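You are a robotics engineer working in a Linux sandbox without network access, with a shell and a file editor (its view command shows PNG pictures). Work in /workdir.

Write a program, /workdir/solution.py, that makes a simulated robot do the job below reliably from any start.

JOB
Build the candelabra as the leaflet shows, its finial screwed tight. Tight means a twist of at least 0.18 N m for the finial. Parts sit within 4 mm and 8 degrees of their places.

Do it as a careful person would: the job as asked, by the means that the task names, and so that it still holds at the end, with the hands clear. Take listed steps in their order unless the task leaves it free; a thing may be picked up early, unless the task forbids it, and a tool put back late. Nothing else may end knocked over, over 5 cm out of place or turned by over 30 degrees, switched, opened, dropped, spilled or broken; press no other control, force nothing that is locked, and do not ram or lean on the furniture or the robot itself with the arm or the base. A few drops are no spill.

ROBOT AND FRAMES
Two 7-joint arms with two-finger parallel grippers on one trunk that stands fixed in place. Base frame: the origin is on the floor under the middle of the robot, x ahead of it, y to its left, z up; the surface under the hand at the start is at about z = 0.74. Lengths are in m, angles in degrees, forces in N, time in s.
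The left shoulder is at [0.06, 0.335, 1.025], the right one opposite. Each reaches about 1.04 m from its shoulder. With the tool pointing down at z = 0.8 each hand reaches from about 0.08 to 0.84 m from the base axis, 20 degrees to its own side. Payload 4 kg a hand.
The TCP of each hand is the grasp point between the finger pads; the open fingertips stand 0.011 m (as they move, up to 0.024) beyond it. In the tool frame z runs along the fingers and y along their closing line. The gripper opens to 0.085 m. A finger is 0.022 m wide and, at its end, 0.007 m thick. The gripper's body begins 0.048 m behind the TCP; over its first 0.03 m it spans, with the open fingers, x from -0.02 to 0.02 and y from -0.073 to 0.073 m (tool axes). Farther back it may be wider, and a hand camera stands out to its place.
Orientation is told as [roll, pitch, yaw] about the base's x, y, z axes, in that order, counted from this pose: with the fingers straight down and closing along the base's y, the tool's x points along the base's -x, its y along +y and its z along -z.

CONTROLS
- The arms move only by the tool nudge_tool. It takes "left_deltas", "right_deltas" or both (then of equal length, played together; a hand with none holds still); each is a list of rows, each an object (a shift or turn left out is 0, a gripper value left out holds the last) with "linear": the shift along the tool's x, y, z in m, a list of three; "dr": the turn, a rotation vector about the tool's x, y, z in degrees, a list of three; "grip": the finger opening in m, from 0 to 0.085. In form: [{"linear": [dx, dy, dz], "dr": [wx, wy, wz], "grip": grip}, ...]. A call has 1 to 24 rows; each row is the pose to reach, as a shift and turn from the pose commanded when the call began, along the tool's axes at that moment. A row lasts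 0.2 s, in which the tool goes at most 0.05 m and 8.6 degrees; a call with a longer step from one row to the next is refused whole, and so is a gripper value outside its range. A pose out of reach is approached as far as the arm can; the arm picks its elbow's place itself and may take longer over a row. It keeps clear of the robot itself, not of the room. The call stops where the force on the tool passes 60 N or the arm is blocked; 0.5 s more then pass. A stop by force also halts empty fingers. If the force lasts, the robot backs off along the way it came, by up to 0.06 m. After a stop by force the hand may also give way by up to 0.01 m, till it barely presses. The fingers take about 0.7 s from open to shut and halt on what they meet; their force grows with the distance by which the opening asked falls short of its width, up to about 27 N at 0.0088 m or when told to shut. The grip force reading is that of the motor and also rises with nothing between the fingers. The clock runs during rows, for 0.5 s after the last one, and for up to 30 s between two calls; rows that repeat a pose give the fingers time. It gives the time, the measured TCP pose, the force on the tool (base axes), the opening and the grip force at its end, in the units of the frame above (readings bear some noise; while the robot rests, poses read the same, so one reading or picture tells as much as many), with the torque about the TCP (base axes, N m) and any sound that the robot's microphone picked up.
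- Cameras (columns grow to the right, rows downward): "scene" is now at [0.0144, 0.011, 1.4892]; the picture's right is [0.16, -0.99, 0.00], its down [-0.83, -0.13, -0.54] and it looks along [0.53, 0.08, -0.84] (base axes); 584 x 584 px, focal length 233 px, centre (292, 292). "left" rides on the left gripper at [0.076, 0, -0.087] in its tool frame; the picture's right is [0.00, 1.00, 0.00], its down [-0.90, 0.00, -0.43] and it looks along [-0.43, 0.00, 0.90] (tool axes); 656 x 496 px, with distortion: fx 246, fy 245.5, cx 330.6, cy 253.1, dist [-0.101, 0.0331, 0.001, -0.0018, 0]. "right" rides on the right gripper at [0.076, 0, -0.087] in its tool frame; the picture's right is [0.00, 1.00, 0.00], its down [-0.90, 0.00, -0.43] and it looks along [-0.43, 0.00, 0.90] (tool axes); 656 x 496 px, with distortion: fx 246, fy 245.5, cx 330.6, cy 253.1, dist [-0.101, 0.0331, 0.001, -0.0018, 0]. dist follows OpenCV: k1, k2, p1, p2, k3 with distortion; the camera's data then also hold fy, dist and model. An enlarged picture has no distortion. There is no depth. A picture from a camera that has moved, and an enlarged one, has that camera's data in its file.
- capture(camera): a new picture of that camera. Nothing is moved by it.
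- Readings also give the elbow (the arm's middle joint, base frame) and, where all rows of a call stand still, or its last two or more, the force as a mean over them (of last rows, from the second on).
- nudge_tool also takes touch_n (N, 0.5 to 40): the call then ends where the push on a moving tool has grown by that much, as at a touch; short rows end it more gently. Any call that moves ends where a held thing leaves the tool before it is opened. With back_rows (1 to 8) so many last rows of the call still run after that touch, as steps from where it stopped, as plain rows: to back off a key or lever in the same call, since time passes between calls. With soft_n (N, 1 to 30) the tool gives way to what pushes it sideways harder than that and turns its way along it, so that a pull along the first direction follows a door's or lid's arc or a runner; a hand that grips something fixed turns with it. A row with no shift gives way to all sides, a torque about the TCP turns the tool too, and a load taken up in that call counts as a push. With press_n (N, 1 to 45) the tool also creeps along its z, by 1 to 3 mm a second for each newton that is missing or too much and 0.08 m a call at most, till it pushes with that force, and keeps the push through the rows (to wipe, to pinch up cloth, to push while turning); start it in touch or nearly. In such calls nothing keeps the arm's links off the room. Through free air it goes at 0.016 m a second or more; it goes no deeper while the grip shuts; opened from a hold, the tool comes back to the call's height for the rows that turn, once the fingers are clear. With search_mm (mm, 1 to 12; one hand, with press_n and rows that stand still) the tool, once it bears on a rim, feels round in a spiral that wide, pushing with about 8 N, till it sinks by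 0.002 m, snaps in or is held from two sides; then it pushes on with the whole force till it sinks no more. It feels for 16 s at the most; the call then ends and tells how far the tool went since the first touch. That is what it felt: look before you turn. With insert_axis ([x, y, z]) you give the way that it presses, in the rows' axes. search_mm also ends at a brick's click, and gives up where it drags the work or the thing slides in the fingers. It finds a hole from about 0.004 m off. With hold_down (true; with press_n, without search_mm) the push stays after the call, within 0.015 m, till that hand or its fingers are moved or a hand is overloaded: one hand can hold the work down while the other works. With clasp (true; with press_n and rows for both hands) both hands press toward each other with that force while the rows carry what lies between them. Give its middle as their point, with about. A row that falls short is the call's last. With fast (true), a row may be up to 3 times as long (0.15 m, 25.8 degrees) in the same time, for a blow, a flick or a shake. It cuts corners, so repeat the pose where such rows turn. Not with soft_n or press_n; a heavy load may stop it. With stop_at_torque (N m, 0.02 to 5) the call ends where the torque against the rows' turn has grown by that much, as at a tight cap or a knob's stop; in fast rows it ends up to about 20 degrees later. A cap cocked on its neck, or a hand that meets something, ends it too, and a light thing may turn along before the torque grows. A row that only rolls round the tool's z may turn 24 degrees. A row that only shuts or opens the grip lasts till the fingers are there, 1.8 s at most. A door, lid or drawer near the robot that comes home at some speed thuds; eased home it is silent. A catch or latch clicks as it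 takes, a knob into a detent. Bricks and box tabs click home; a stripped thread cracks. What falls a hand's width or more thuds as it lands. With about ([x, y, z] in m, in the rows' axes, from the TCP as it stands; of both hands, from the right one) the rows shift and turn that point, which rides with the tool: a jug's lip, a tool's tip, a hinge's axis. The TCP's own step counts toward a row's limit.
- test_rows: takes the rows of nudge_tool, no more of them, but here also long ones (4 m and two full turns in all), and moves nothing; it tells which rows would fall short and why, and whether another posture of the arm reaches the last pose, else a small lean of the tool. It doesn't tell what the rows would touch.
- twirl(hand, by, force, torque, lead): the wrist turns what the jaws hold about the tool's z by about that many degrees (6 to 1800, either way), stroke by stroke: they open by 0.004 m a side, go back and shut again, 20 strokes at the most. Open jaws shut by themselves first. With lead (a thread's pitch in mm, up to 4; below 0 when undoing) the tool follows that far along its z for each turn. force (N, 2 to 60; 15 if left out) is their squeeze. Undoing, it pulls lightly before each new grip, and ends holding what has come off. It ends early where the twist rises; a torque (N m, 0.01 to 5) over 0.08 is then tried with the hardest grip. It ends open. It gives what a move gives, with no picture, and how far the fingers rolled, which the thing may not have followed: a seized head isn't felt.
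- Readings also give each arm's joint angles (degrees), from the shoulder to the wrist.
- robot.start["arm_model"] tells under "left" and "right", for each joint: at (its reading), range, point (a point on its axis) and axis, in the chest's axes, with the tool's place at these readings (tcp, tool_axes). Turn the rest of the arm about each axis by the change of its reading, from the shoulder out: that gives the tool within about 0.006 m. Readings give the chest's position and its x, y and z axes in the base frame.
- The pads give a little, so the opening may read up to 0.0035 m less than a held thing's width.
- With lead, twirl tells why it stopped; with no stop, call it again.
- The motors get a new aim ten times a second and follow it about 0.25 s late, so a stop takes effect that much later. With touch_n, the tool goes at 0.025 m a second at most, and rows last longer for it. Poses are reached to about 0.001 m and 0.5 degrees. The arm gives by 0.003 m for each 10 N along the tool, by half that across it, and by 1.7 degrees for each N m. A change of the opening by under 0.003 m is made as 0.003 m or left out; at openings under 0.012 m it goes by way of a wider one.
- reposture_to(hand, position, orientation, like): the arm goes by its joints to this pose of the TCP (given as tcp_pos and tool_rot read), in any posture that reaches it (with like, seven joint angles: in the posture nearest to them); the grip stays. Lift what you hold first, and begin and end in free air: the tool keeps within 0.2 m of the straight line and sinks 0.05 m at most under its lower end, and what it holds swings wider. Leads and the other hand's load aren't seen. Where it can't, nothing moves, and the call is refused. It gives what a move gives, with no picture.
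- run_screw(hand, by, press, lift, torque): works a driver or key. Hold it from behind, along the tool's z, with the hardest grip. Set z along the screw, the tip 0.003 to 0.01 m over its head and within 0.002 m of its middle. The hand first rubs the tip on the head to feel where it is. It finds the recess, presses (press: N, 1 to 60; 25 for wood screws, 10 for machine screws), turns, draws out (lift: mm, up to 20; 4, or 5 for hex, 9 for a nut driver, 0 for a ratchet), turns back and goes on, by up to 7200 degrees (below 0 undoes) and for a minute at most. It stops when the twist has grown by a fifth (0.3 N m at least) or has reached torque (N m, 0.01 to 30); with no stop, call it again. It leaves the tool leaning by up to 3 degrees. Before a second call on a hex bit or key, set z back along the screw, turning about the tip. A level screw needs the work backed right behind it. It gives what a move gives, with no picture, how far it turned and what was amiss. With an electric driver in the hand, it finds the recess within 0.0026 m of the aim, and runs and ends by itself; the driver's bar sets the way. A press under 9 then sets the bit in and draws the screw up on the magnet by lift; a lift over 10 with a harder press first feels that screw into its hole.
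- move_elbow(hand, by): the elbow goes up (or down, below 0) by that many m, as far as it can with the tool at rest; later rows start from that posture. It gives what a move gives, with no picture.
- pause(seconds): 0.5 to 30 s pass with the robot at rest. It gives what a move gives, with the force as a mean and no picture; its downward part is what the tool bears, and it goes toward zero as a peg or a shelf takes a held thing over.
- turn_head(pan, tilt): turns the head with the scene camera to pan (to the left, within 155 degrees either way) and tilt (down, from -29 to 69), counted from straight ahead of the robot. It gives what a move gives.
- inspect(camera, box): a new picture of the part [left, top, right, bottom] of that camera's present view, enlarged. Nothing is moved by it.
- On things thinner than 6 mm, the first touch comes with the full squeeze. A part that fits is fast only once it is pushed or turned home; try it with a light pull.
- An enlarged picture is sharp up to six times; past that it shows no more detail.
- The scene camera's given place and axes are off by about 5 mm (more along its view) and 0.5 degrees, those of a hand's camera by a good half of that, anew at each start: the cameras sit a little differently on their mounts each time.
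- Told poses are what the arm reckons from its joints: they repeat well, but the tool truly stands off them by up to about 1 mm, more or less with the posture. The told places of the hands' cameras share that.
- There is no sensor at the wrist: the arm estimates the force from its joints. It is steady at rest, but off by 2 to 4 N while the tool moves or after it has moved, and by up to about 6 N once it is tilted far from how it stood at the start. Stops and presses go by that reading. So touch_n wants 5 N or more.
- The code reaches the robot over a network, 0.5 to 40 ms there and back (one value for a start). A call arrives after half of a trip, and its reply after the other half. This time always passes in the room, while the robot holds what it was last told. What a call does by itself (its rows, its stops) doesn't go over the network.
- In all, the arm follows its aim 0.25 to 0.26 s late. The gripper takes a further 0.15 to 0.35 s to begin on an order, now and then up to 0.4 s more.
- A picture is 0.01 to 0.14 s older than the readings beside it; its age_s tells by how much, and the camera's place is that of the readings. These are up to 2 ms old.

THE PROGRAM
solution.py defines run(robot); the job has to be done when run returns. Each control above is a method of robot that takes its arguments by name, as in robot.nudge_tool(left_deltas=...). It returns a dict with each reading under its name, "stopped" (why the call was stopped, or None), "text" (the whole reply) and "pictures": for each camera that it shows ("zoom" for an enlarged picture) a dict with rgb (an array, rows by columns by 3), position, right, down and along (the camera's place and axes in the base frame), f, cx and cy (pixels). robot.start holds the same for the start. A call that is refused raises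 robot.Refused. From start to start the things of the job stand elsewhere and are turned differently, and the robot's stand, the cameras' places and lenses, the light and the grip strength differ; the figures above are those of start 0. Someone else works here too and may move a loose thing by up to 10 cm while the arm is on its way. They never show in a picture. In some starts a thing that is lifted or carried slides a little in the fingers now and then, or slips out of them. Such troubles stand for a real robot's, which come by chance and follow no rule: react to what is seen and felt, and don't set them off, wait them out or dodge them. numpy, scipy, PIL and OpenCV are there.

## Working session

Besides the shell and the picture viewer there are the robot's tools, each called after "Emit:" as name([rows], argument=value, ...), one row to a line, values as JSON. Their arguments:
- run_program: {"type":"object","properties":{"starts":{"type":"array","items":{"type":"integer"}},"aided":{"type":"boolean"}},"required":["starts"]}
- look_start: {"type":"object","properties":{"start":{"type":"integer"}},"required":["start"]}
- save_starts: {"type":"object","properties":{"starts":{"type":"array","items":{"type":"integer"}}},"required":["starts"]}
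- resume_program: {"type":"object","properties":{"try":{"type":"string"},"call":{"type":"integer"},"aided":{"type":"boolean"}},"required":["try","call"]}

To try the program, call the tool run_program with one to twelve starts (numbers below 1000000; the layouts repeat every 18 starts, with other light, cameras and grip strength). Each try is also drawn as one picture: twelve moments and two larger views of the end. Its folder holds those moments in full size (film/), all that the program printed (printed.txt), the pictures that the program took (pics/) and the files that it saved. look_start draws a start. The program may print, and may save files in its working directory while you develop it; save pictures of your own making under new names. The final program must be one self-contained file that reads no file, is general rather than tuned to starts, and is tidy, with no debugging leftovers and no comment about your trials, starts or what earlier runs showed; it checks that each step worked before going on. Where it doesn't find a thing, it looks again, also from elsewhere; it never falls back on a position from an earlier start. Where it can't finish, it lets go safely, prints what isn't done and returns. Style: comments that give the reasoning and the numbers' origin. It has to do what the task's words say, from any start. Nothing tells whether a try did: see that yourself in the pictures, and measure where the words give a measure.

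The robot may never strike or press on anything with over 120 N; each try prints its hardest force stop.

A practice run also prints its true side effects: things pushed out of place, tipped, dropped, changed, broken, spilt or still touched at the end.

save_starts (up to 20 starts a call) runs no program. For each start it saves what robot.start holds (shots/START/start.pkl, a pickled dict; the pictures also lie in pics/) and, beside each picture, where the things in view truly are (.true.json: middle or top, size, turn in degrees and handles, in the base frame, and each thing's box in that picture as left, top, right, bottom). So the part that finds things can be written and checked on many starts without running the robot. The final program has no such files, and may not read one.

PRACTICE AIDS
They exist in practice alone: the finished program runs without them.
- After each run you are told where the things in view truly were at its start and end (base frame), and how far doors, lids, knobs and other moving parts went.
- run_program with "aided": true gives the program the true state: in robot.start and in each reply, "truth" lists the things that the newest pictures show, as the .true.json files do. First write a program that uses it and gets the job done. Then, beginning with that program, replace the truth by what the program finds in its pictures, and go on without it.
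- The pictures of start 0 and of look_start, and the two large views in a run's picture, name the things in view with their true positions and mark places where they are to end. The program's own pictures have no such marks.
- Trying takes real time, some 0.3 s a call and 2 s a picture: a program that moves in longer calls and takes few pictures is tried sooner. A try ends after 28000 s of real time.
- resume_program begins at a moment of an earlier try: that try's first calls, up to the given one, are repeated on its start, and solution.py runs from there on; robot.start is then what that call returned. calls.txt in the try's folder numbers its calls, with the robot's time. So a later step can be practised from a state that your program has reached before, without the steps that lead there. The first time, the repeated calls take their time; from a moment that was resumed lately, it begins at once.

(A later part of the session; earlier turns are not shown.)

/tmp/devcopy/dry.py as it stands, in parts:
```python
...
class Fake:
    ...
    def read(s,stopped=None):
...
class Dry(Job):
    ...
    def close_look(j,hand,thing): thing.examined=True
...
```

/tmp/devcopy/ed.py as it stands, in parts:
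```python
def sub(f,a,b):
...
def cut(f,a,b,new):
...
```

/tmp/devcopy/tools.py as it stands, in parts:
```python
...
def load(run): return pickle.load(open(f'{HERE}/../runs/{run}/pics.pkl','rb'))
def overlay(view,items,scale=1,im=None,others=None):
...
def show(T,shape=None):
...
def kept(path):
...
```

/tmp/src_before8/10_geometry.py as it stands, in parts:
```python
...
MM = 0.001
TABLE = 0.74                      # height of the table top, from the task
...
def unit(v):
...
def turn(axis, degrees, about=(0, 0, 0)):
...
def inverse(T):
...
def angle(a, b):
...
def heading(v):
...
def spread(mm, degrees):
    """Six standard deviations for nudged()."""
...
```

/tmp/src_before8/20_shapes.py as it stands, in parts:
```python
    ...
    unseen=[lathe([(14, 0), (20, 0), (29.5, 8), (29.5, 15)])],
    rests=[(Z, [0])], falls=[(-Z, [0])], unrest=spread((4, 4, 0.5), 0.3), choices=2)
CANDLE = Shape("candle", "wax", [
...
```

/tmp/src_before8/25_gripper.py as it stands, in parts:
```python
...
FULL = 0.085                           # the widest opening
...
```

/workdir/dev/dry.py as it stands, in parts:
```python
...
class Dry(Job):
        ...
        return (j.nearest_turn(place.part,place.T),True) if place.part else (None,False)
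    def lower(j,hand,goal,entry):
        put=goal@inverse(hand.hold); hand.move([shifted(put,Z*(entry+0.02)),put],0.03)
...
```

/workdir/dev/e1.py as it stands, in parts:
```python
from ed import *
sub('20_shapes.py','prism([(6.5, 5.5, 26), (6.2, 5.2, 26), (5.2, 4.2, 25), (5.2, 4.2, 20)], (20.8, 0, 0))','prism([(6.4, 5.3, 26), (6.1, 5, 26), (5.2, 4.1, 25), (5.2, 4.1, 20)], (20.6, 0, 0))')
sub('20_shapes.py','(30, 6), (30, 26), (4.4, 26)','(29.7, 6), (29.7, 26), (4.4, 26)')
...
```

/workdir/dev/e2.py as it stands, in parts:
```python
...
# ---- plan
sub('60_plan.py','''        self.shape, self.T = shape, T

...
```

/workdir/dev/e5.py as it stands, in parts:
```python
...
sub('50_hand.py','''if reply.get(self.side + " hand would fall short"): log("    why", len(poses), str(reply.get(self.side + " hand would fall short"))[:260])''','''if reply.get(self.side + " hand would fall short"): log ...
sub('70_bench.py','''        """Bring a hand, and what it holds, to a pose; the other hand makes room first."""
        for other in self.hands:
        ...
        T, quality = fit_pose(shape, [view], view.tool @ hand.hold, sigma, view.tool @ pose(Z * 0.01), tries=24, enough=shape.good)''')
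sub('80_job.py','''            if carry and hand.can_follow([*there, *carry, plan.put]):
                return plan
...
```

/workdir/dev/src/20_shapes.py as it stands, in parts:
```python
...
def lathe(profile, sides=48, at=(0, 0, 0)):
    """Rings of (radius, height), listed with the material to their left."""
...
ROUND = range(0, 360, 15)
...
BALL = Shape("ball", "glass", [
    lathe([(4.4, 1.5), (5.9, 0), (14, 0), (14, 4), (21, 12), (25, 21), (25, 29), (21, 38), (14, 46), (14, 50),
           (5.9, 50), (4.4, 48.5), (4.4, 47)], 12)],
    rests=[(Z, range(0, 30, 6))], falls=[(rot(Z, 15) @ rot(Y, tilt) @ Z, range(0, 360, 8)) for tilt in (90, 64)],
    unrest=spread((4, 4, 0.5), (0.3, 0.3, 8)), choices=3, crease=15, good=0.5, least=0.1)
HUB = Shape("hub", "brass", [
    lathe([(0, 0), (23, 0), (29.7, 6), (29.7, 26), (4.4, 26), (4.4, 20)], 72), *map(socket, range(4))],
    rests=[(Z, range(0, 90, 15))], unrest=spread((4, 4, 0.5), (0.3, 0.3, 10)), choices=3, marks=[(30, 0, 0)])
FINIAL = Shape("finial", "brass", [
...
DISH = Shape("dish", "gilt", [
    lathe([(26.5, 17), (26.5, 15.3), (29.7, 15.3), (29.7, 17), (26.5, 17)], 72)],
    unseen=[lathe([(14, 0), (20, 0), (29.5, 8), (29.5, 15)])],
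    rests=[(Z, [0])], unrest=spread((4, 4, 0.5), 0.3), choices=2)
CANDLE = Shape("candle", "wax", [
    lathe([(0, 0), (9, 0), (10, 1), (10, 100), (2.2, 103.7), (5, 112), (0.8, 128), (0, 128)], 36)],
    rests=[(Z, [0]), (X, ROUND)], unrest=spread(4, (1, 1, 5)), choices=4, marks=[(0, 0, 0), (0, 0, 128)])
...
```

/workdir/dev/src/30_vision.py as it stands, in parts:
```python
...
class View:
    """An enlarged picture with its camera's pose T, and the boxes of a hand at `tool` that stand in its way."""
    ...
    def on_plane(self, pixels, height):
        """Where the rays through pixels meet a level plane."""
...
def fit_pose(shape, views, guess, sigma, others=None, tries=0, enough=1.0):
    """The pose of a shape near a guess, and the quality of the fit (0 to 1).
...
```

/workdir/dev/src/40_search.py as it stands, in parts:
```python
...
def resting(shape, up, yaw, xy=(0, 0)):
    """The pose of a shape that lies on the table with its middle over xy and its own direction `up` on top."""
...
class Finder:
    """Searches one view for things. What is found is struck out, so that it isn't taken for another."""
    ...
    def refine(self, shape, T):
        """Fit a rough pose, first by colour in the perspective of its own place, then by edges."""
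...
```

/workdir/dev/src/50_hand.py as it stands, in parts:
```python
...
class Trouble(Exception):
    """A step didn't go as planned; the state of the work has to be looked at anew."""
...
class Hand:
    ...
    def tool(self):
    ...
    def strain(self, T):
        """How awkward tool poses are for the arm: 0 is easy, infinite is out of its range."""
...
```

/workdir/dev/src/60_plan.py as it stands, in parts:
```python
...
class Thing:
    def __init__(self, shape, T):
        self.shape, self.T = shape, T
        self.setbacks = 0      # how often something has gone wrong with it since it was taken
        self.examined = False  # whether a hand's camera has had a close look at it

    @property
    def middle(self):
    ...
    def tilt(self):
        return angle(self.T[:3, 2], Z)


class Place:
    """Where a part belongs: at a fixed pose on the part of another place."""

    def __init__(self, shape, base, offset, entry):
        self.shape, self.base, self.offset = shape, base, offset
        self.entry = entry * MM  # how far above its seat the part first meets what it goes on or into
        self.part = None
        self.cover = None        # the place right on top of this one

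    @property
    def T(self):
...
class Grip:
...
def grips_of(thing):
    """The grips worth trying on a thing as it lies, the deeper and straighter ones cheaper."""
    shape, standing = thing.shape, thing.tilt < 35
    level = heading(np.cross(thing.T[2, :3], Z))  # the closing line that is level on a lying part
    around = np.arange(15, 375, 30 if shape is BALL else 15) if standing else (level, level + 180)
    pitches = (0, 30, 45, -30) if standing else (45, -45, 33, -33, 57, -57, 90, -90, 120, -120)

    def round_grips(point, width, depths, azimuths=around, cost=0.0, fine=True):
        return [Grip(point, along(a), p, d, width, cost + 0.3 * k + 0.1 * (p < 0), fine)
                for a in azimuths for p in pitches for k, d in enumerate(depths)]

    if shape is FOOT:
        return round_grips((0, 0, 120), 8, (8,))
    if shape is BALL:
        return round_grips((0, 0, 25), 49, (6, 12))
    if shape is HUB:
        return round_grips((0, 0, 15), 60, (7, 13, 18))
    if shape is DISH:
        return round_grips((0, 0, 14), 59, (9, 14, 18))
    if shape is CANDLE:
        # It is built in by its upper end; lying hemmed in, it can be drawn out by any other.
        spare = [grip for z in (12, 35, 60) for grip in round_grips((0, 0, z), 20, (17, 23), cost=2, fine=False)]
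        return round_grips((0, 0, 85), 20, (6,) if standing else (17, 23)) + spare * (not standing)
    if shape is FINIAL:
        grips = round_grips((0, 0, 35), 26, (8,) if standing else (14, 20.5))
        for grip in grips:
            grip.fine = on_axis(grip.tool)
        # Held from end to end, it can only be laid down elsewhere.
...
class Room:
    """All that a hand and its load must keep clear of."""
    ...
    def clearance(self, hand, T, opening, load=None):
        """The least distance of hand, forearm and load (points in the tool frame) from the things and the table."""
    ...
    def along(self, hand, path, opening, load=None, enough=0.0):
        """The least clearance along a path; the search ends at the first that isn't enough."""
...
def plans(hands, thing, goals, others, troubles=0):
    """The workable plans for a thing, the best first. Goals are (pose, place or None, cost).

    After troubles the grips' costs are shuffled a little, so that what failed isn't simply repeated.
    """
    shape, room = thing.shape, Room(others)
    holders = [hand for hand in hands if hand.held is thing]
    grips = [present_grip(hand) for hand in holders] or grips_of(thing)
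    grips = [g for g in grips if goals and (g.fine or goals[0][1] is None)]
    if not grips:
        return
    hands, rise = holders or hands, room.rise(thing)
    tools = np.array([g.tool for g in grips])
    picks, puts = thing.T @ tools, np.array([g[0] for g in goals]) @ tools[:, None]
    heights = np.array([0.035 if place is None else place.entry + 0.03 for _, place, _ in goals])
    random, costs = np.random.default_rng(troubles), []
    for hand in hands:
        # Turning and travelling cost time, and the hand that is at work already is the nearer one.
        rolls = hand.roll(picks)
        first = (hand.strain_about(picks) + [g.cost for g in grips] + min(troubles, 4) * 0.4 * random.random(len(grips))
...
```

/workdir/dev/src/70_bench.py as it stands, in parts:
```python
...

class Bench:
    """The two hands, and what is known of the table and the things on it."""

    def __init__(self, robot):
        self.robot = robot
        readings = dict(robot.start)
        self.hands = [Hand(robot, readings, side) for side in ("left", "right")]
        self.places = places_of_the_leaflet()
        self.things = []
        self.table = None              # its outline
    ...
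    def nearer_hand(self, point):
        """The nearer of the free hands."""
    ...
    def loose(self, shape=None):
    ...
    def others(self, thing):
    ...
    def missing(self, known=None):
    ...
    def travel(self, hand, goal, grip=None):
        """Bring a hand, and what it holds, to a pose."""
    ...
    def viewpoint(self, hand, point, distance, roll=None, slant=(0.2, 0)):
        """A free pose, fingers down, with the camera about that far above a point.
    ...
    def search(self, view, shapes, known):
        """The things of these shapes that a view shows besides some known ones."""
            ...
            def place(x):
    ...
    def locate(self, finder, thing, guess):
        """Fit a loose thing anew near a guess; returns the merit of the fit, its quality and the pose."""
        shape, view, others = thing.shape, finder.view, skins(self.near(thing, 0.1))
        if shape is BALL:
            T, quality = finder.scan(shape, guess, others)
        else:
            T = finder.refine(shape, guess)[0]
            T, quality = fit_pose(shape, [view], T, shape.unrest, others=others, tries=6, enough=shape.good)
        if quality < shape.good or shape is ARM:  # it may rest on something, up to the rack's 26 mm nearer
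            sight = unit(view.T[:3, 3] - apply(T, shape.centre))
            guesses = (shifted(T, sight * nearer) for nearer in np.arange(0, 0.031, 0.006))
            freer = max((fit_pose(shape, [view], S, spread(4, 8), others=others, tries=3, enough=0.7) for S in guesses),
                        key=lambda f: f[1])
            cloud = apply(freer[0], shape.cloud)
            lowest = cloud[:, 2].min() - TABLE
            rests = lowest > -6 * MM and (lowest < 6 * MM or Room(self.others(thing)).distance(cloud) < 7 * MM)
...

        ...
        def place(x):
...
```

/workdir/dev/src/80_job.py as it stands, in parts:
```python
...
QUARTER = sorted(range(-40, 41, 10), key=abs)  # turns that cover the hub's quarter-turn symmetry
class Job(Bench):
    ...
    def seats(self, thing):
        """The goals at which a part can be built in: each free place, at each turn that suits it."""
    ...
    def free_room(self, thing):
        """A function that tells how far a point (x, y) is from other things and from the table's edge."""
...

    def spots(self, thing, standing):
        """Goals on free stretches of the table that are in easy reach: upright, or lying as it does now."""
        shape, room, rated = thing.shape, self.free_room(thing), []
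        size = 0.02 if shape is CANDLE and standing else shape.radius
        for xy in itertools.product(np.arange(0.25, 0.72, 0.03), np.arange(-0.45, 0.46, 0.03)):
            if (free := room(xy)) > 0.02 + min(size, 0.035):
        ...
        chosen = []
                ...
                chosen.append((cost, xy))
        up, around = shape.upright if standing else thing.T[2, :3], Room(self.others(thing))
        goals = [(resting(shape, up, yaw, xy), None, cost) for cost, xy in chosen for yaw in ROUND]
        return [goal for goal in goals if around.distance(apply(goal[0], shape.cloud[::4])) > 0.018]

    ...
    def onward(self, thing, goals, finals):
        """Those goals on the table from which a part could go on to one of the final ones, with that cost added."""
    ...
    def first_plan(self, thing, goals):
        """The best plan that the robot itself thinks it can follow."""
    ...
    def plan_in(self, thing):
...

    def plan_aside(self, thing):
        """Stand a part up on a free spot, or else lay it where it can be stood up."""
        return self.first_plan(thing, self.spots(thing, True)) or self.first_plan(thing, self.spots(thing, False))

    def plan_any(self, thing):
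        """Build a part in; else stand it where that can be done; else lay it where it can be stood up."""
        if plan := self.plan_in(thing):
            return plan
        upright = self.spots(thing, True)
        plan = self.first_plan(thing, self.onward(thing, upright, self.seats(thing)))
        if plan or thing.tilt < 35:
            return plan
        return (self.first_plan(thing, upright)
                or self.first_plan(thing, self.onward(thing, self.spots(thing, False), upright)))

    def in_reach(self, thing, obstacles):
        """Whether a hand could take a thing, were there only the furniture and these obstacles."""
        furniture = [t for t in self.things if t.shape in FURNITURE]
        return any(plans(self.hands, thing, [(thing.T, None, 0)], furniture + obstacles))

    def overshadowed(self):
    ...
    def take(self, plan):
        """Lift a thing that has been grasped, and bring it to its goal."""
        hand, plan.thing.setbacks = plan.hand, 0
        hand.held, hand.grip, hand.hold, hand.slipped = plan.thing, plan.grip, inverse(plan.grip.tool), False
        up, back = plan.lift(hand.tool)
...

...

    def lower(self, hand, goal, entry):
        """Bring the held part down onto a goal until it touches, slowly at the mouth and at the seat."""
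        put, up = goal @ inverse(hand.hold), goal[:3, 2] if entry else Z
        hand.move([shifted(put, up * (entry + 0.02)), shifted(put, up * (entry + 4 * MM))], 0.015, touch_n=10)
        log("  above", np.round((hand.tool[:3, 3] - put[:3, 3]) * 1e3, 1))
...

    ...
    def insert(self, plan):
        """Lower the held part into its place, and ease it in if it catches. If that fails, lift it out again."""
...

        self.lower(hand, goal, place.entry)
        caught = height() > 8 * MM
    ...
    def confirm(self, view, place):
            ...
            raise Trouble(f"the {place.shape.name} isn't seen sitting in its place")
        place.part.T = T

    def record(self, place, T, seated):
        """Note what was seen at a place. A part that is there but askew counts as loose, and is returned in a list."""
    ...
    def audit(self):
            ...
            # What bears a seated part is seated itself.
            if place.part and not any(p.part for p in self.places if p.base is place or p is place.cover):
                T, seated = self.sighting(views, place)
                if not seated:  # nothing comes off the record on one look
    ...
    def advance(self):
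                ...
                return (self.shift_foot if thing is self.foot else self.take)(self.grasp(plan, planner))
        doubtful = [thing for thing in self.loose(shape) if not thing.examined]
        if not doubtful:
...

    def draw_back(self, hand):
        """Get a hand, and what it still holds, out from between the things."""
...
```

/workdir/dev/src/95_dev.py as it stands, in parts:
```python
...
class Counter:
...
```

```bash
cd /workdir; cat dev/src/10_geometry.py dev/src/30_vision.py; ls runs/*/k*look_hub.pkl | wc -l; ls runs/*/k*look_dish.pkl | wc -l; nproc; free -g | head -2
```

```text
import contextlib
import copy
import heapq
import itertools

import cv2
import numpy as np
from scipy.spatial import ConvexHull, cKDTree
from scipy.spatial.transform import Rotation

MM = 0.001
TABLE = 0.74                      # height of the table top, from the task
X, Y, Z = np.eye(3)
DOWN = np.diag([-1.0, 1.0, -1.0])  # the tool's axes at roll = pitch = yaw = 0


# ---------------------------------------------------------------- poses (4 x 4 matrices)

def unit(v):
    v = np.asarray(v, float)
    return v / (np.linalg.norm(v, axis=-1, keepdims=True) + 1e-12)


def pose(position=(0, 0, 0), axes=np.eye(3)):
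    T = np.eye(4)
    T[:3, :3], T[:3, 3] = axes, position
    return T


def rot(axis, degrees):
    return cv2.Rodrigues(unit(axis) * np.radians(degrees))[0]


def turn(axis, degrees, about=(0, 0, 0)):
    R = rot(axis, degrees)
    return pose(about - R @ about, R)


def inverse(T):
    return pose(-T[:3, :3].T @ T[:3, 3], T[:3, :3].T)


def apply(T, points):
    return np.asarray(points) @ T[:3, :3].T + T[:3, 3]


def shifted(T, by):
    return pose(T[:3, 3] + by, T[:3, :3])


def rotation_vector(R):
    """In degrees."""
    return Rotation.from_matrix(R[:3, :3]).as_rotvec(degrees=True)


def angle(a, b):
    return np.degrees(np.arccos(np.clip(unit(a) @ unit(b), -1, 1)))


def swing(a, b):
    """The least rotation that takes direction a to direction b."""
    axis = np.cross(a, b)
    return rot(axis if np.linalg.norm(axis) > 1e-9 else np.cross(a, [0.6, 0.48, 0.64]), angle(a, b))


def heading(v):
    return np.degrees(np.arctan2(v[1], v[0]))


def along(degrees):
    return rot(Z, degrees) @ X


def nudged(T, x, frame):
    """T shifted by x[:3] and turned by x[3:] (radians) along and about the axes of a frame."""
    step = pose(x[:3], cv2.Rodrigues(np.asarray(x[3:6], float))[0])
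    return frame @ step @ inverse(frame) @ T


def spread(mm, degrees):
    """Six standard deviations for nudged()."""
    return np.r_[np.broadcast_to(mm, 3) * MM, np.radians(np.broadcast_to(degrees, 3))]


def thinned(points, spacing):
    _, keep = np.unique(np.round(points / spacing).astype(int), axis=0, return_index=True)
    return points[keep]


# ---------------------------------------------------------------- fitting shapes to pictures

def step(value, at, width):
    return np.clip((value - at) / width + 0.5, 0, 1)


def disc(radius):
    size = 2 * max(1, int(round(radius))) + 1
    return cv2.getStructuringElement(cv2.MORPH_ELLIPSE, (size, size))


def sample(image, pixels):
    pixels = np.asarray(pixels, np.float32)
    return cv2.remap(image, pixels[..., 0], pixels[..., 1], cv2.INTER_LINEAR, borderMode=cv2.BORDER_REPLICATE)


def camera_pose(picture):
    axes = np.array([picture[k] for k in ("right", "down", "along")]).T
    return pose(picture["position"], Rotation.from_matrix(axes).as_matrix())


class View:
    """An enlarged picture with its camera's pose T, and the boxes of a hand at `tool` that stand in its way."""

    def __init__(self, picture, correction, tool=None, boxes=()):
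        self.told = camera_pose(picture)
        self.T = self.told @ correction
        self.f = picture["f"]
        self.centre = np.array([picture["cx"], picture["cy"]]) - 0.5  # pixel middles lie at +0.5
        self.rgb = cv2.GaussianBlur(picture["rgb"].astype(np.float32), (0, 0), 0.8)
        self.level = cv2.GaussianBlur(self.rgb, (0, 0), 3) + 8
        self.size = np.array(self.rgb.shape[1::-1])
        self.tool, self.boxes = tool, boxes

    def project(self, seen):
        """Pixels of points given in the camera's frame."""
        return self.f * seen[..., :2] / np.maximum(seen[..., 2:], 0.01) + self.centre

    def on_plane(self, pixels, height):
        """Where the rays through pixels meet a level plane."""
        flat = (np.asarray(pixels) - self.centre) / self.f
        rays = flat @ self.T[:3, :2].T + self.T[:3, 2]
        return self.T[:3, 3] + rays * (height - self.T[2, 3]) / np.minimum(rays[..., 2:], -0.1)

    def frames(self, seen, margin=3):
        """Which points (camera frame) lie in the picture."""
        pixels = self.project(seen)
        return np.all((pixels > margin) & (pixels < self.size - 1 - margin), axis=-1)

    def shows(self, seen, margin=3):
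        """Which of them aren't behind the hand, either."""
        inside = self.frames(seen, margin)
        if self.tool is not None:
            mount = inverse(self.tool) @ self.T
            rays = seen @ mount[:3, :3].T + 1e-9
            for low, high in self.boxes:
                a, b = (low - mount[:3, 3]) / rays, (high - mount[:3, 3]) / rays
                enter, leave = np.minimum(a, b).max(-1), np.maximum(a, b).min(-1)
                inside &= ~((enter < leave) & (enter < 0.99) & (leave > 0))
        return inside

    def edge_strength(self, grid, normals):
        """How strongly (0 to 1) the colour changes along normals, at a grid of pixels."""
        tangents = normals[..., ::-1] * (1, -1)
        ahead, behind = (sum(sample(self.rgb, grid + side * normals + t * tangents) for t in (-1.5, 0, 1.5))
                         for side in (1, -1))
        change = (ahead - behind) / 3 / sample(self.level, grid)
        red, green, blue = change.transpose(2, 0, 1)
        # Hue counts double: shadows and gleams change the brightness but hardly the hue.
        size = np.sqrt((red - green) ** 2 + (green - blue) ** 2 + (0.5 * change.mean(-1)) ** 2)
        return size / (size + 0.08)


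def contour(shape, T, others=None):
    """The edge pieces that show of a shape at T (camera frame), with their outward directions.

    Returns their indices, the unit directions in the picture, and which lie on the outline.
    """
    sight = unit(shape.points - inverse(T)[:3, 3])
    a, b = np.sum(shape.left * sight, axis=1) < 0, np.sum(shape.right * sight, axis=1) < 0
    index = np.flatnonzero((a != b) | (shape.crease & a))
    seen = apply(T, shape.points[index])
    seen[:, 2] = np.maximum(seen[:, 2], 0.01)
    flat = seen[:, :2] / seen[:, 2:]

    def in_picture(direction):
        direction = direction @ T[:3, :3].T
        return direction[:, :2] - flat * direction[:, 2:]

    run = in_picture(shape.tangents[index])
    normals = unit(run[:, ::-1] * (1, -1))
    normals *= np.sign(np.sum(normals * in_picture(shape.left[index] + shape.right[index]), axis=1))[:, None]

    # A coarse depth picture of the skin tells which pieces are hidden.
    cell = 1.3 * shape.pitch / seen[:, 2].min()
    corner = flat.min(0) - 4 * cell
    size = ((flat.max(0) - corner) / cell).astype(int) + 5

    def depths(points):
        points = points[points[:, 2] > 0.01]
        cells = np.floor((points[:, :2] / points[:, 2:] - corner) / cell).astype(int)
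        keep = np.all((cells >= 0) & (cells < size), axis=1)
        depth = np.full(size[0] * size[1], 9.0)
        np.minimum.at(depth, cells[keep] @ (size[1], 1), points[keep, 2])
        return depth.reshape(size)

    own = depths(apply(T, shape.skin))
    here = tuple(((flat - corner) / cell).astype(int).T)
    beside = tuple(((flat - corner) / cell + 1.6 * normals).astype(int).T)
    keep = cv2.dilate(own, np.ones((3, 3)))[here] > seen[:, 2] - 1.5 * shape.pitch
    keep &= np.linalg.norm(run, axis=1) > 0.3  # an edge seen end-on has no direction
    if others is not None and len(others):
        # The nearer a thing stands to the camera, the wider apart its points fall.
        spacing = 1 + int(np.clip(1.8 * MM / np.percentile(others[:, 2], 2) / cell, 1, 5))
        keep &= cv2.erode(depths(others), np.ones((spacing, spacing)))[here] > seen[:, 2] - 3 * MM
    outline = (a != b)[index] & (own[beside] > 8)
    return index[keep], normals[keep], outline[keep]


def match(shape, view, T, others, window):
    """Pair the edges of a shape at T (camera frame) with the picture's edges within a window (m)."""
    index, normals, _ = contour(shape, T, others)
    seen = apply(T, shape.points[index])
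    keep = view.shows(seen)
    index, normals, seen = index[keep], normals[keep], seen[keep]
    if len(index) < 8:
        return None
    pixels = view.project(seen)
    reach = max(window * view.f / np.median(seen[:, 2]), 2.0)
    stride = 0.5 if reach < 6 else 1.0
    offsets = np.arange(-np.ceil(reach / stride), np.ceil(reach / stride) + 1) * stride
    strength = view.edge_strength(pixels[:, None] + offsets[:, None] * normals[:, None], normals[:, None])
    before, middle, after = strength[:, :-2], strength[:, 1:-1], strength[:, 2:]
    peak = (middle >= before) & (middle > after)
    # Below 0.2 a peak is the camera's grain.
    merit = peak * np.maximum(middle - 0.2, 0) * np.exp(-0.5 * (offsets[1:-1] / (0.6 * reach)) ** 2)
    best = np.arange(len(index)), merit.argmax(1)
    bend = np.minimum(before[best] - 2 * middle[best] + after[best], -1e-6)
    offset = offsets[1:-1][best[1]] + stride * np.clip(0.5 * (before[best] - after[best]) / bend, -0.5, 0.5)
    trust = np.minimum(merit[best] / 0.2, 1)
    return dict(index=index, normals=normals, goal=pixels + offset[:, None] * normals, trust=trust,
                metres=seen[:, 2] / view.f, offset=offset, reach=reach)


def fit(shape, views, place, sigma, x=None, others=None, windows=(5, 3.5, 2.5, 1.5, 1, 0.6, 0.6)):
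    """Find the parameters x at which a shape's edges lie on those of the pictures.

    place(x) gives the shape's pose in each view's camera frame; sigma is how far x may be from
    zero. Returns x and the share of the visible edges that found a partner close by.
    """
    x = np.zeros(len(sigma)) if x is None else np.array(x, float)
    others = others or [None] * len(views)
    for window in windows:
        pairs = [match(shape, v, T, o, window * MM) for v, T, o in zip(views, place(x), others)]
        found = [m for m in pairs if m]
        if not found:
            return x, 0.0

        def misfit(x):
            return np.concatenate([
                np.sum((v.project(apply(T, shape.points[m["index"]])) - m["goal"]) * m["normals"], axis=1) * m["metres"]
                for v, T, m in zip(views, place(x), pairs) if m])

        lengths = np.concatenate([shape.lengths[m["index"]] for m in found])
        trust = np.concatenate([m["trust"] for m in found])
        scale = np.concatenate([0.3 * m["reach"] * m["metres"] for m in found])
        error = misfit(x)
        slope = np.array([misfit(x + d) - error for d in np.diag(sigma) * 0.01]).T * 100
        move = np.zeros(len(x))
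        for _ in range(4):
            # Every 5 mm of edge counts as one measurement; far partners count for little.
            weight = trust * lengths / (5 * MM) / (scale ** 2 + (error + slope @ move) ** 2)
            move = -np.linalg.solve(slope.T * weight @ slope + np.eye(len(x)), slope.T * weight @ error + x / sigma)
        x += move * sigma
    close = np.exp(-0.5 * ((error + slope @ move) / scale) ** 2)
    return x, float(lengths @ (trust * close) / lengths.sum())


def fit_often(shape, views, place, sigma, others, tries, enough):
    """Like fit(). If the fit from zero isn't good enough, up to `tries` more are started round it."""
    x, quality = fit(shape, views, place, sigma, None, others)
    random = np.random.default_rng(0)
    for _ in range(tries):
        if quality >= enough:
            break
        start = random.normal(size=len(sigma)) * sigma
        x, quality = max((x, quality), fit(shape, views, place, sigma, start, others), key=lambda f: f[1])
    return x, quality


def fit_pose(shape, views, guess, sigma, others=None, tries=0, enough=1.0):
    """The pose of a shape near a guess, and the quality of the fit (0 to 1).

    sigma applies along and about level axes through the shape's middle; `others` are points that may hide it.
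    """
    frame, cameras = pose(apply(guess, shape.centre)), [inverse(v.T) for v in views]
    hiders = None if others is None else [apply(C, others) for C in cameras]
    x, quality = fit_often(shape, views, lambda x: [C @ nudged(guess, x, frame) for C in cameras],
                           sigma, hiders, tries, enough)
    return nudged(guess, x, frame), quality
97
331
2
               total        used        free      shared  buff/cache   available
Mem:               3           0           3           0           0           3
```

```bash
cd /workdir/dev; cat > /tmp/e.py <<'E'
from ed import *
sub('20_shapes.py','''    lathe([(0, 0), (23, 0), (29.7, 6), (29.7, 26), (4.4, 26), (4.4, 20)], 72), *map(socket, range(4))],
    rests=[(Z, range(0, 90, 15))], unrest=spread((4, 4, 0.5), (0.3, 0.3, 10)), choices=3, marks=[(30, 0, 0)])''',
'''    lathe([(4.4, 6), (4.4, 1.5), (5.9, 0), (24, 0), (29.7, 6), (29.7, 26), (4.4, 26), (4.4, 20)], 72),
    *map(socket, range(4))],
    rests=[(Z, range(0, 90, 15))], falls=[(-Z, [0]), (X, ROUND)], unrest=spread((4, 4, 0.5), (0.3, 0.3, 10)), choices=3,
    marks=[(30, 0, 0)])''')
E
cat ed.py; PYTHONPATH=.:$PYTHONPATH python3 /tmp/e.py
cat > /tmp/h1.py <<'E'
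import sys; sys.path.insert(0,'/workdir/dev')
import tools
from tools import *
from PIL import Image
def pic(run,n):
    p=json.load(open(f'/workdir/runs/{run}/pics/{n}_zoom.json')); p['rgb']=np.array(Image.open(f'/workdir/runs/{run}/pics/{n}_zoom.png').convert('RGB')); return View(p,np.eye(4))
def both(v,T,shape):
    f=Finder(v); out=[]
    for G in (T,T@turn(X,180,shape.centre)):
        turns=QUARTER[:] if shape is HUB and G[2,2]>0 else (0,)
        G=f.refine(shape,G)[0]
        out.append(max((fit_pose(shape,[v],G@turn(Z,d),shape.unrest) for d in turns),key=lambda f:f[1]))
    return out
if __name__=='__main__':
    ims=[]
    for n,uv in (('134',(283,278)),('140',(307,291)),('124',(268,333))):
        v=pic('039_start73',n); s=v.size[0]/600
        xy=v.on_plane(np.array(uv)*s,TABLE+.02); r=both(v,resting(HUB,Z,0,xy),HUB); print(n,[round(q,2) for T,q in r], show(r[1][0],HUB))
        cv2.imwrite(f'/tmp/h{n}.png',overlay(v,[(HUB,r[1][0])]))
    res=[]
    for f in sorted(glob.glob('/workdir/runs/*/k*look_hub.pkl'))[-70:]:
        try: v,items,_=kept(f)
        except Exception as e: continue
        r=both(v,items[0][1],HUB); res.append((round(r[0][1]-r[1][1],2),round(r[0][1],2),round(r[1][1],2),f[14:]))
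    for x in sorted(res)[:12]: print(x)
    print(np.percentile([x[1] for x in res],[0,10,50,90]),np.percentile([x[2] for x in res],[10,50,90,100]))
E
time python3 /tmp/h1.py; python3 mont.py 3 600 /tmp/h134.png /tmp/h140.png /tmp/h124.png
```

```text
def sub(f,a,b):
    p='/workdir/dev/src/'+f; s=open(p).read(); assert s.count(a)>=1,(f,a); open(p,'w').write(s.replace(a,b))
def cut(f,a,b,new):
    p='/workdir/dev/src/'+f; s=open(p).read(); i=s.index(a); j=s.index(b,i+1) if b else len(s); open(p,'w').write(s[:i]+new+s[j:])
134 [0.24, 0.69] [526.3 215.5 751. ] yaw -2.3 tilt 179.8
140 [0.25, 0.73] [527.  214.9 751.1] yaw -3.6 tilt 179.9
124 [0.35, 0.67] [526.8 218.3 753.1] yaw 3.3 tilt 179.6
(-0.03, 0.06, 0.08, '035_start2/k035_look_hub.pkl')
(-0.03, 0.11, 0.13, '035_start2/k090_look_hub.pkl')
(-0.02, 0.01, 0.03, '035_start2/k138_look_hub.pkl')
(-0.02, 0.08, 0.1, '035_start2/k102_look_hub.pkl')
(-0.01, 0.02, 0.03, '035_start2/k057_look_hub.pkl')
(-0.01, 0.03, 0.04, '035_start2/k160_look_hub.pkl')
(-0.01, 0.09, 0.1, '035_start2/k079_look_hub.pkl')
(-0.0, 0.01, 0.01, '035_start2/k114_look_hub.pkl')
(0.0, 0.03, 0.03, '035_start2/k046_look_hub.pkl')
(0.0, 0.03, 0.03, '035_start2/k172_look_hub.pkl')
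(-0.0, 0.07, 0.07, '035_start2/k126_look_hub.pkl')
(0.02, 0.06, 0.04, '035_start2/k024_look_hub.pkl')
[0.01  0.059 0.635 0.68 ] [0.039 0.34  0.39  0.43 ]
real	0m30.540s
user	0m30.139s
sys	0m0.368s
```

View /tmp/a.png

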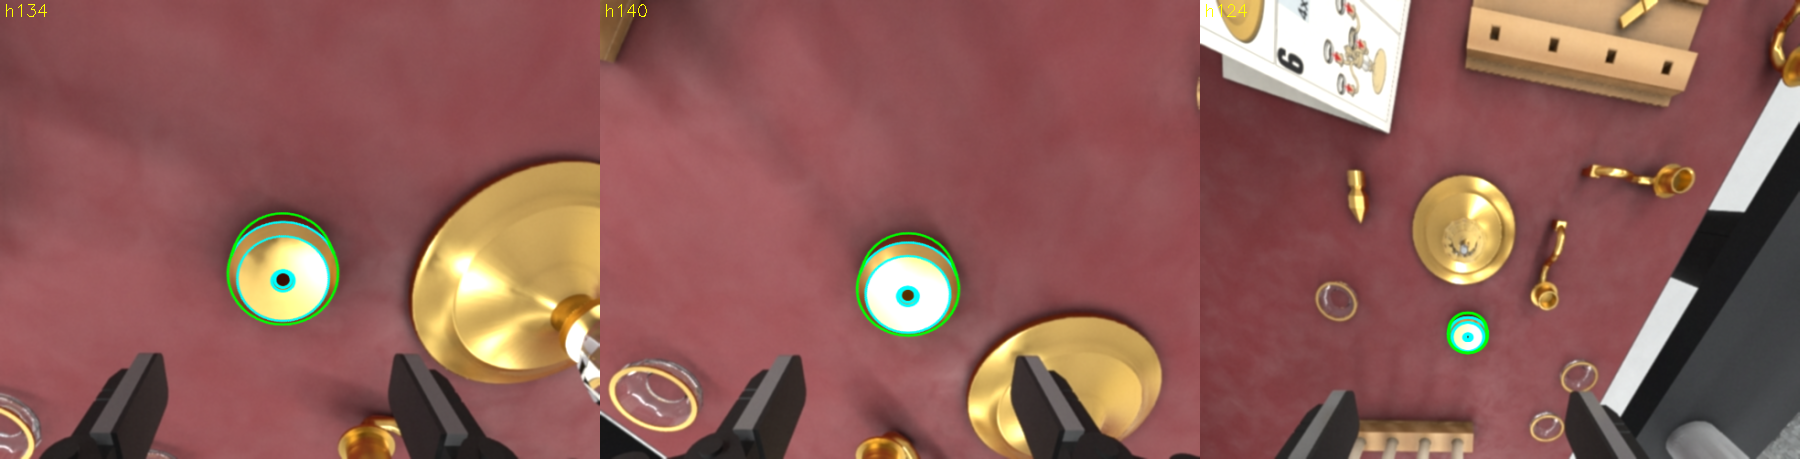

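```bash
cd /workdir; python3 - <<'E'
import glob,re,collections
C=collections.Counter(); runs=0
for f in sorted(glob.glob('runs/*/log.txt')):
    L=open(f).read().split('\n')
    if any('DROP' in l for l in L): continue
    runs+=1; last=None; n=0; ev=[]
    for l in L:
        m=re.search(r'\] plan (\w+)',l)
        if m: last=m.group(1)
        if 'gripped' in l: n+=1
        if 'TROUBLE' in l:
            k='slip' if 'left the tool' in l or 'slipped' in l else 'notclose' if "didn't close" in l else 'moved' if "isn't where" in l else None
            if k: ev.append(f'{k}:{last}#{n}'); C[k,last]+=1
    if ev and f>'runs/026': print(f[5:-8],ev[:6])
print(runs,sorted(C.items()))
E
```

```text
030_start38 ['slip:hub#2', 'moved:hub#3', 'slip:finial#7']
030_start40 ['moved:foot#1']
030_start43 ['slip:finial#4']
030_start45 ['moved:dish#19']
030_start46 ['notclose:finial#3']
031_start45 ['notclose:dish#6']
031_start51 ['slip:finial#4']
031_start53 ['slip:hub#2']
037_start59 ['slip:finial#4']
037_start60 ['notclose:ball#1']
037_start62 ['slip:hub#2', 'slip:finial#5']
037_start63 ['notclose:dish#6']
037_start64 ['notclose:dish#13']
037_start69 ['slip:finial#4', 'slip:arm#11']
037_start70 ['slip:ball#2', 'slip:arm#7']
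69 [(('moved', 'arm'), 2), (('moved', 'ball'), 1), (('moved', 'candle'), 1), (('moved', 'dish'), 15), (('moved', 'foot'), 1), (('moved', 'hub'), 1), (('notclose', 'ball'), 1), (('notclose', 'dish'), 6), (('notclose', 'finial'), 2), (('slip', 'arm'), 4), (('slip', 'ball'), 1), (('slip', 'candle'), 1), (('slip', 'dish'), 4), (('slip', 'finial'), 7), (('slip', 'hub'), 4)]
```

```bash
cd /workdir/dev; cat > /tmp/e.py <<'E'
from ed import *
sub('20_shapes.py','''    rests=[(Z, [0])], unrest=spread((4, 4, 0.5), 0.3), choices=2)''',
'''    rests=[(Z, [0])], falls=[(-Z, [0])], unrest=spread((4, 4, 0.5), 0.3), choices=2)''')
sub('60_plan.py','''        self.examined = False  # whether a hand's camera has had a close look at it
''','''        self.examined = False  # whether a hand's camera has had a close look at it
        self.awkward = False   # whether none of the usual grips gets at it
''')
sub('60_plan.py','''        return angle(self.T[:3, 2], Z)

''','''        return angle(self.T[:3, 2], Z)

    @property
    def overturned(self):
        return self.shape in (HUB, DISH) and self.tilt > 145

''')
cut('60_plan.py','    shape, standing = thing.shape, thing.tilt < 35','    def round_grips','''    shape, standing = thing.shape, thing.tilt < 35
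    level = heading(np.cross(thing.T[2, :3], Z))  # the closing line that is level on a lying part
    around, pitches = (level, level + 180), (45, -45, 33, -33, 57, -57, 90, -90, 120, -120)
    if standing:
        around, pitches = np.arange(15, 375, 30 if shape is BALL else 7.5 if thing.awkward else 15), (0, 30, 45, -30)
    if thing.overturned:
        around, pitches = range(0, 360, 45), (135, -135, 125, -125, 145, -145)
    if thing.awkward:
        pitches = np.arange(-180, 180, 7.5)

''')
sub('60_plan.py','''        return round_grips((0, 0, 15), 60, (7, 13, 18))
''','''        return round_grips((0, 0, 11 if thing.overturned else 15), 60, (7, 13, 18))
''')
sub('60_plan.py','''        return round_grips((0, 0, 14), 59, (9, 14, 18))
''','''        return round_grips((0, 0, 1 if thing.overturned else 14), 59, (9, 14, 18))
''')
sub('60_plan.py','''    if not grips:
        return
    hands, rise''','''    if thing.awkward and not holders:  # most of its many grips fail at once; 200 of the rest are enough to try
        grips = [g for g in grips if -g.tool[:3, 2] @ thing.T[2, :3] > 0.45 and any(
            np.isfinite(hand.strain(T := thing.T @ g.tool)) and room.clearance(hand, T, g.width + 0.009) > 2.5 * MM
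            for hand in hands)]
        grips = grips[::1 + len(grips) // 200]
    if not grips:
        return
    hands, rise''')

# locate
sub('70_bench.py','''            T = finder.refine(shape, guess)[0]
            T, quality = fit_pose(shape, [view], T, shape.unrest, others=others, tries=6, enough=shape.good)
''','''            fits = (fit_pose(shape, [view], finder.refine(shape, S)[0], shape.unrest, others, 6, shape.good)
                    for S in lookalikes(shape, guess))
            T, quality = next(fits)
            if quality < 0.9 * shape.good:  # a wrong one of them finds up to 0.43 of its edges
                T, quality = max([(T, quality), *(f for f in fits if f[1] > 0.75 * shape.good)], key=lambda f: f[1])
''')
sub('70_bench.py','''class Bench:
''','''def lookalikes(shape, T):
    """A pose, and those that look the same from afar: a hub or dish the other way up, the hub at another turn."""
    ways = [T, T @ turn(X, 180, shape.centre)] if shape in (HUB, DISH) else [T]
    return [S @ turn(Z, degrees) for S in ways for degrees in ((0, 22, 45, 68) if shape is HUB else (0,))]


class Bench:
''')

# spots
sub('80_job.py','''    def spots(self, thing, standing):
        """Goals on free stretches of the table that are in easy reach: upright, or lying as it does now."""
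        shape, room, rated = thing.shape, self.free_room(thing), []
        size = 0.02 if shape is CANDLE and standing else shape.radius
''','''    def spots(self, thing, up=None):
        """Goals on free stretches of the table that are in easy reach: upright, or with its own direction `up` on top."""
        shape, room, rated = thing.shape, self.free_room(thing), []
        size = 0.02 if shape is CANDLE and up is None else shape.radius
''')
sub('80_job.py','''        up, around = shape.upright if standing else thing.T[2, :3], Room(self.others(thing))
''','''        up, around = shape.upright if up is None else up, Room(self.others(thing))
''')
cut('80_job.py','    def plan_aside(self, thing):','    def in_reach','''    def plan_aside(self, thing):
        """Stand a part up on a free spot, or else lay it where it can be stood up."""
        return self.first_plan(thing, self.spots(thing)) or self.first_plan(thing, self.spots(thing, thing.T[2, :3]))

    def plan_any(self, thing):
        """Build a part in; else stand it where that can be done; else lay it where it can be stood up."""
        upright = self.spots(thing)
        if thing.overturned:
            # Near the table a hand can turn it by only a quarter. The hub stays on its rim; a dish, set down
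            # 8 degrees past that, tips on to its base.
            rims = (unit(along(a) + 0.14 * Z * (thing.shape is DISH)) for a in range(0, 360, 45))
            goals = [goal for up in rims for goal in self.onward(thing, self.spots(thing, up)[:240], upright)]
            return self.first_plan(thing, goals) or self.plan_aside(thing)
        plan = self.plan_in(thing) or self.first_plan(thing, self.onward(thing, upright, self.seats(thing)))
        if plan or thing.tilt < 35:
            return plan
        return (self.first_plan(thing, upright)
                or self.first_plan(thing, self.onward(thing, self.spots(thing, thing.T[2, :3]), upright)))

''')
E
PYTHONPATH=.:$PYTHONPATH python3 /tmp/e.py; grep -n "spots(" src/*.py
```

```text
src/80_job.py:50:    def spots(self, thing, up=None):
src/80_job.py:132:        return self.first_plan(thing, self.spots(thing)) or self.first_plan(thing, self.spots(thing, thing.T[2, :3]))
src/80_job.py:136:        upright = self.spots(thing)
src/80_job.py:141:            goals = [goal for up in rims for goal in self.onward(thing, self.spots(thing, up)[:240], upright)]
src/80_job.py:147:                or self.first_plan(thing, self.onward(thing, self.spots(thing, thing.T[2, :3]), upright)))
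```

```bash
cd /workdir/dev; cat > /tmp/e.py <<'E'
from ed import *
sub('80_job.py','''        hand, plan.thing.setbacks = plan.hand, 0
''','''        hand, plan.thing.setbacks, plan.thing.awkward = plan.hand, 0, False
''')
sub('80_job.py','''    def lower(self, hand, goal, entry):
        """Bring the held part down onto a goal until it touches, slowly at the mouth and at the seat."""
        put, up = goal @ inverse(hand.hold), goal[:3, 2] if entry else Z
''','''    def lower(self, hand, goal, entry, up=Z):
        """Bring the held part down onto a goal until it touches, slowly at the mouth and at the seat."""
        put = goal @ inverse(hand.hold)
''')
sub('80_job.py','self.lower(hand, goal, place.entry)','self.lower(hand, goal, place.entry, up)')
cut('80_job.py','        doubtful = [thing for thing in self.loose(shape)','    def draw_back','''        if all(thing.awkward for thing in self.loose(shape)):
            raise Trouble(f"no {shape.name} is to be found" if shape in self.missing() else f"no {shape.name} can be taken")
        for thing in self.loose(shape):
            thing.awkward = True
            if not thing.examined:  # from afar it may only have seemed hemmed in
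                hand = self.nearer_hand(thing.middle)
                self.travel(hand, self.viewpoint(hand, thing.middle, 0.22, slant=(0.4, 0)), FULL)
                self.close_look(hand, thing)

''')
sub('80_job.py','''        place.part.T = T

    def record''','''        place.part.T, place.lasting = T, place.shape is BALL

    def record''')
sub('80_job.py','''            if place.part and not any(p.part for p in self.places if p.base is place or p is place.cover):
''','''            bearing = any(p.part for p in self.places if p.base is place or p is place.cover)
            if place.part and not bearing and not place.lasting:
''')
sub('60_plan.py','''        self.cover = None        # the place right on top of this one
''','''        self.cover = None        # the place right on top of this one
        self.lasting = False     # whether its part has been seen seated, too far down the rod to come off
''')
E
PYTHONPATH=.:$PYTHONPATH python3 /tmp/e.py; sed -i 's/def lower(j,hand,goal,entry):/def lower(j,hand,goal,entry,up=None):/' dry.py
cd ..; cat runs/039_start81/printed.txt; grep -n turn_head runs/039_start81/calls.txt; n=$(grep turn_head runs/039_start81/calls.txt | sed -n 2p | cut -d' ' -f1); sed -n "$((n-22)),$((n))p" runs/039_start81/calls.txt | tr '\n' ';'; ls runs/039_start81/pics | grep png | sort -n | tr '\n' ' ' | sed 's/_zoom.png//g'
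```

```text
Looking again: the left hand didn't arrive: stopped in row 1 (left hand): the held thing left the tool; the commanded pose is now the measured one
Looking again: the right hand didn't arrive: stopped in row 10 (right hand): the force on the tool changed by as much as was asked; the commanded pose now lies on the row's line, as far along as the tool got
The candelabra is built.
9:9 19.4 s turn_head
72:72 118.7 s turn_head
145:145 254.2 s turn_head
50 86.7 s nudge_tool;51 87.7 s pause;52 87.8 s inspect;53 89.4 s move_elbow;54 91.6 s move_elbow;55 94.7 s test_rows;56 94.7 s test_rows;57 99.0 s nudge_tool;58 100.0 s pause;59 100.1 s inspect;60 101.5 s test_rows;61 103.4 s nudge_tool;62 106.1 s nudge_tool;63 107.9 s nudge_tool;64 108.8 s nudge_tool;65 110.0 s nudge_tool;66 110.0 s test_rows;67 110.6 s nudge_tool;68 111.3 s nudge_tool;69 112.9 s nudge_tool;70 113.0 s test_rows;71 117.7 s nudge_tool;72 118.7 s turn_head;000_left.png 000_right.png 000_scene.png 001_left.png 002_right.png 003_scene.png 012 013 014 015 016 017 024 029 033 038 048 053 057 062 071 087 088 089 090 092 093 098 102 113 124 134 145 153 160 170 171 172 173 174 175 180 184 191 202 208 214 225 234 245 256 267 284 290 301 311 321 322 329 330 335 343 354 355 361 366 371 376 386 387 394 395 405 411 422 423 438 449 450 456 467 477 478 484 489 499 506 514 524 530 536 547 553 558 568 574 580 590 596 601 611 617 623 633 639 644 656 662 668 672 
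```

```bash
cd /workdir; sed -n "118,146p" runs/039_start81/calls.txt | tr '\n' ';'; P=runs/039_start81/pics; python3 dev/mont.py 3 600 $P/145_zoom.png $P/153_zoom.png $P/160_zoom.png $P/180_zoom.png $P/184_zoom.png $P/191_zoom.png
```

```text
118 205.9 s nudge_tool;119 206.8 s nudge_tool;120 207.7 s nudge_tool;121 207.9 s test_rows;122 211.2 s nudge_tool;123 212.2 s pause;124 212.3 s inspect;125 217.5 s nudge_tool;126 222.2 s nudge_tool;127 224.7 s nudge_tool;128 225.8 s nudge_tool;129 227.3 s nudge_tool;130 228.4 s pause;131 228.4 s inspect;132 230.4 s move_elbow;133 234.0 s test_rows;134 234.1 s test_rows;135 237.3 s nudge_tool;136 238.4 s pause;137 238.4 s inspect;138 240.3 s test_rows;139 241.2 s nudge_tool;140 243.7 s nudge_tool;141 245.5 s nudge_tool;142 245.6 s test_rows;143 250.5 s nudge_tool;144 253.2 s nudge_tool;145 254.2 s turn_head;146 254.3 s inspect;
```

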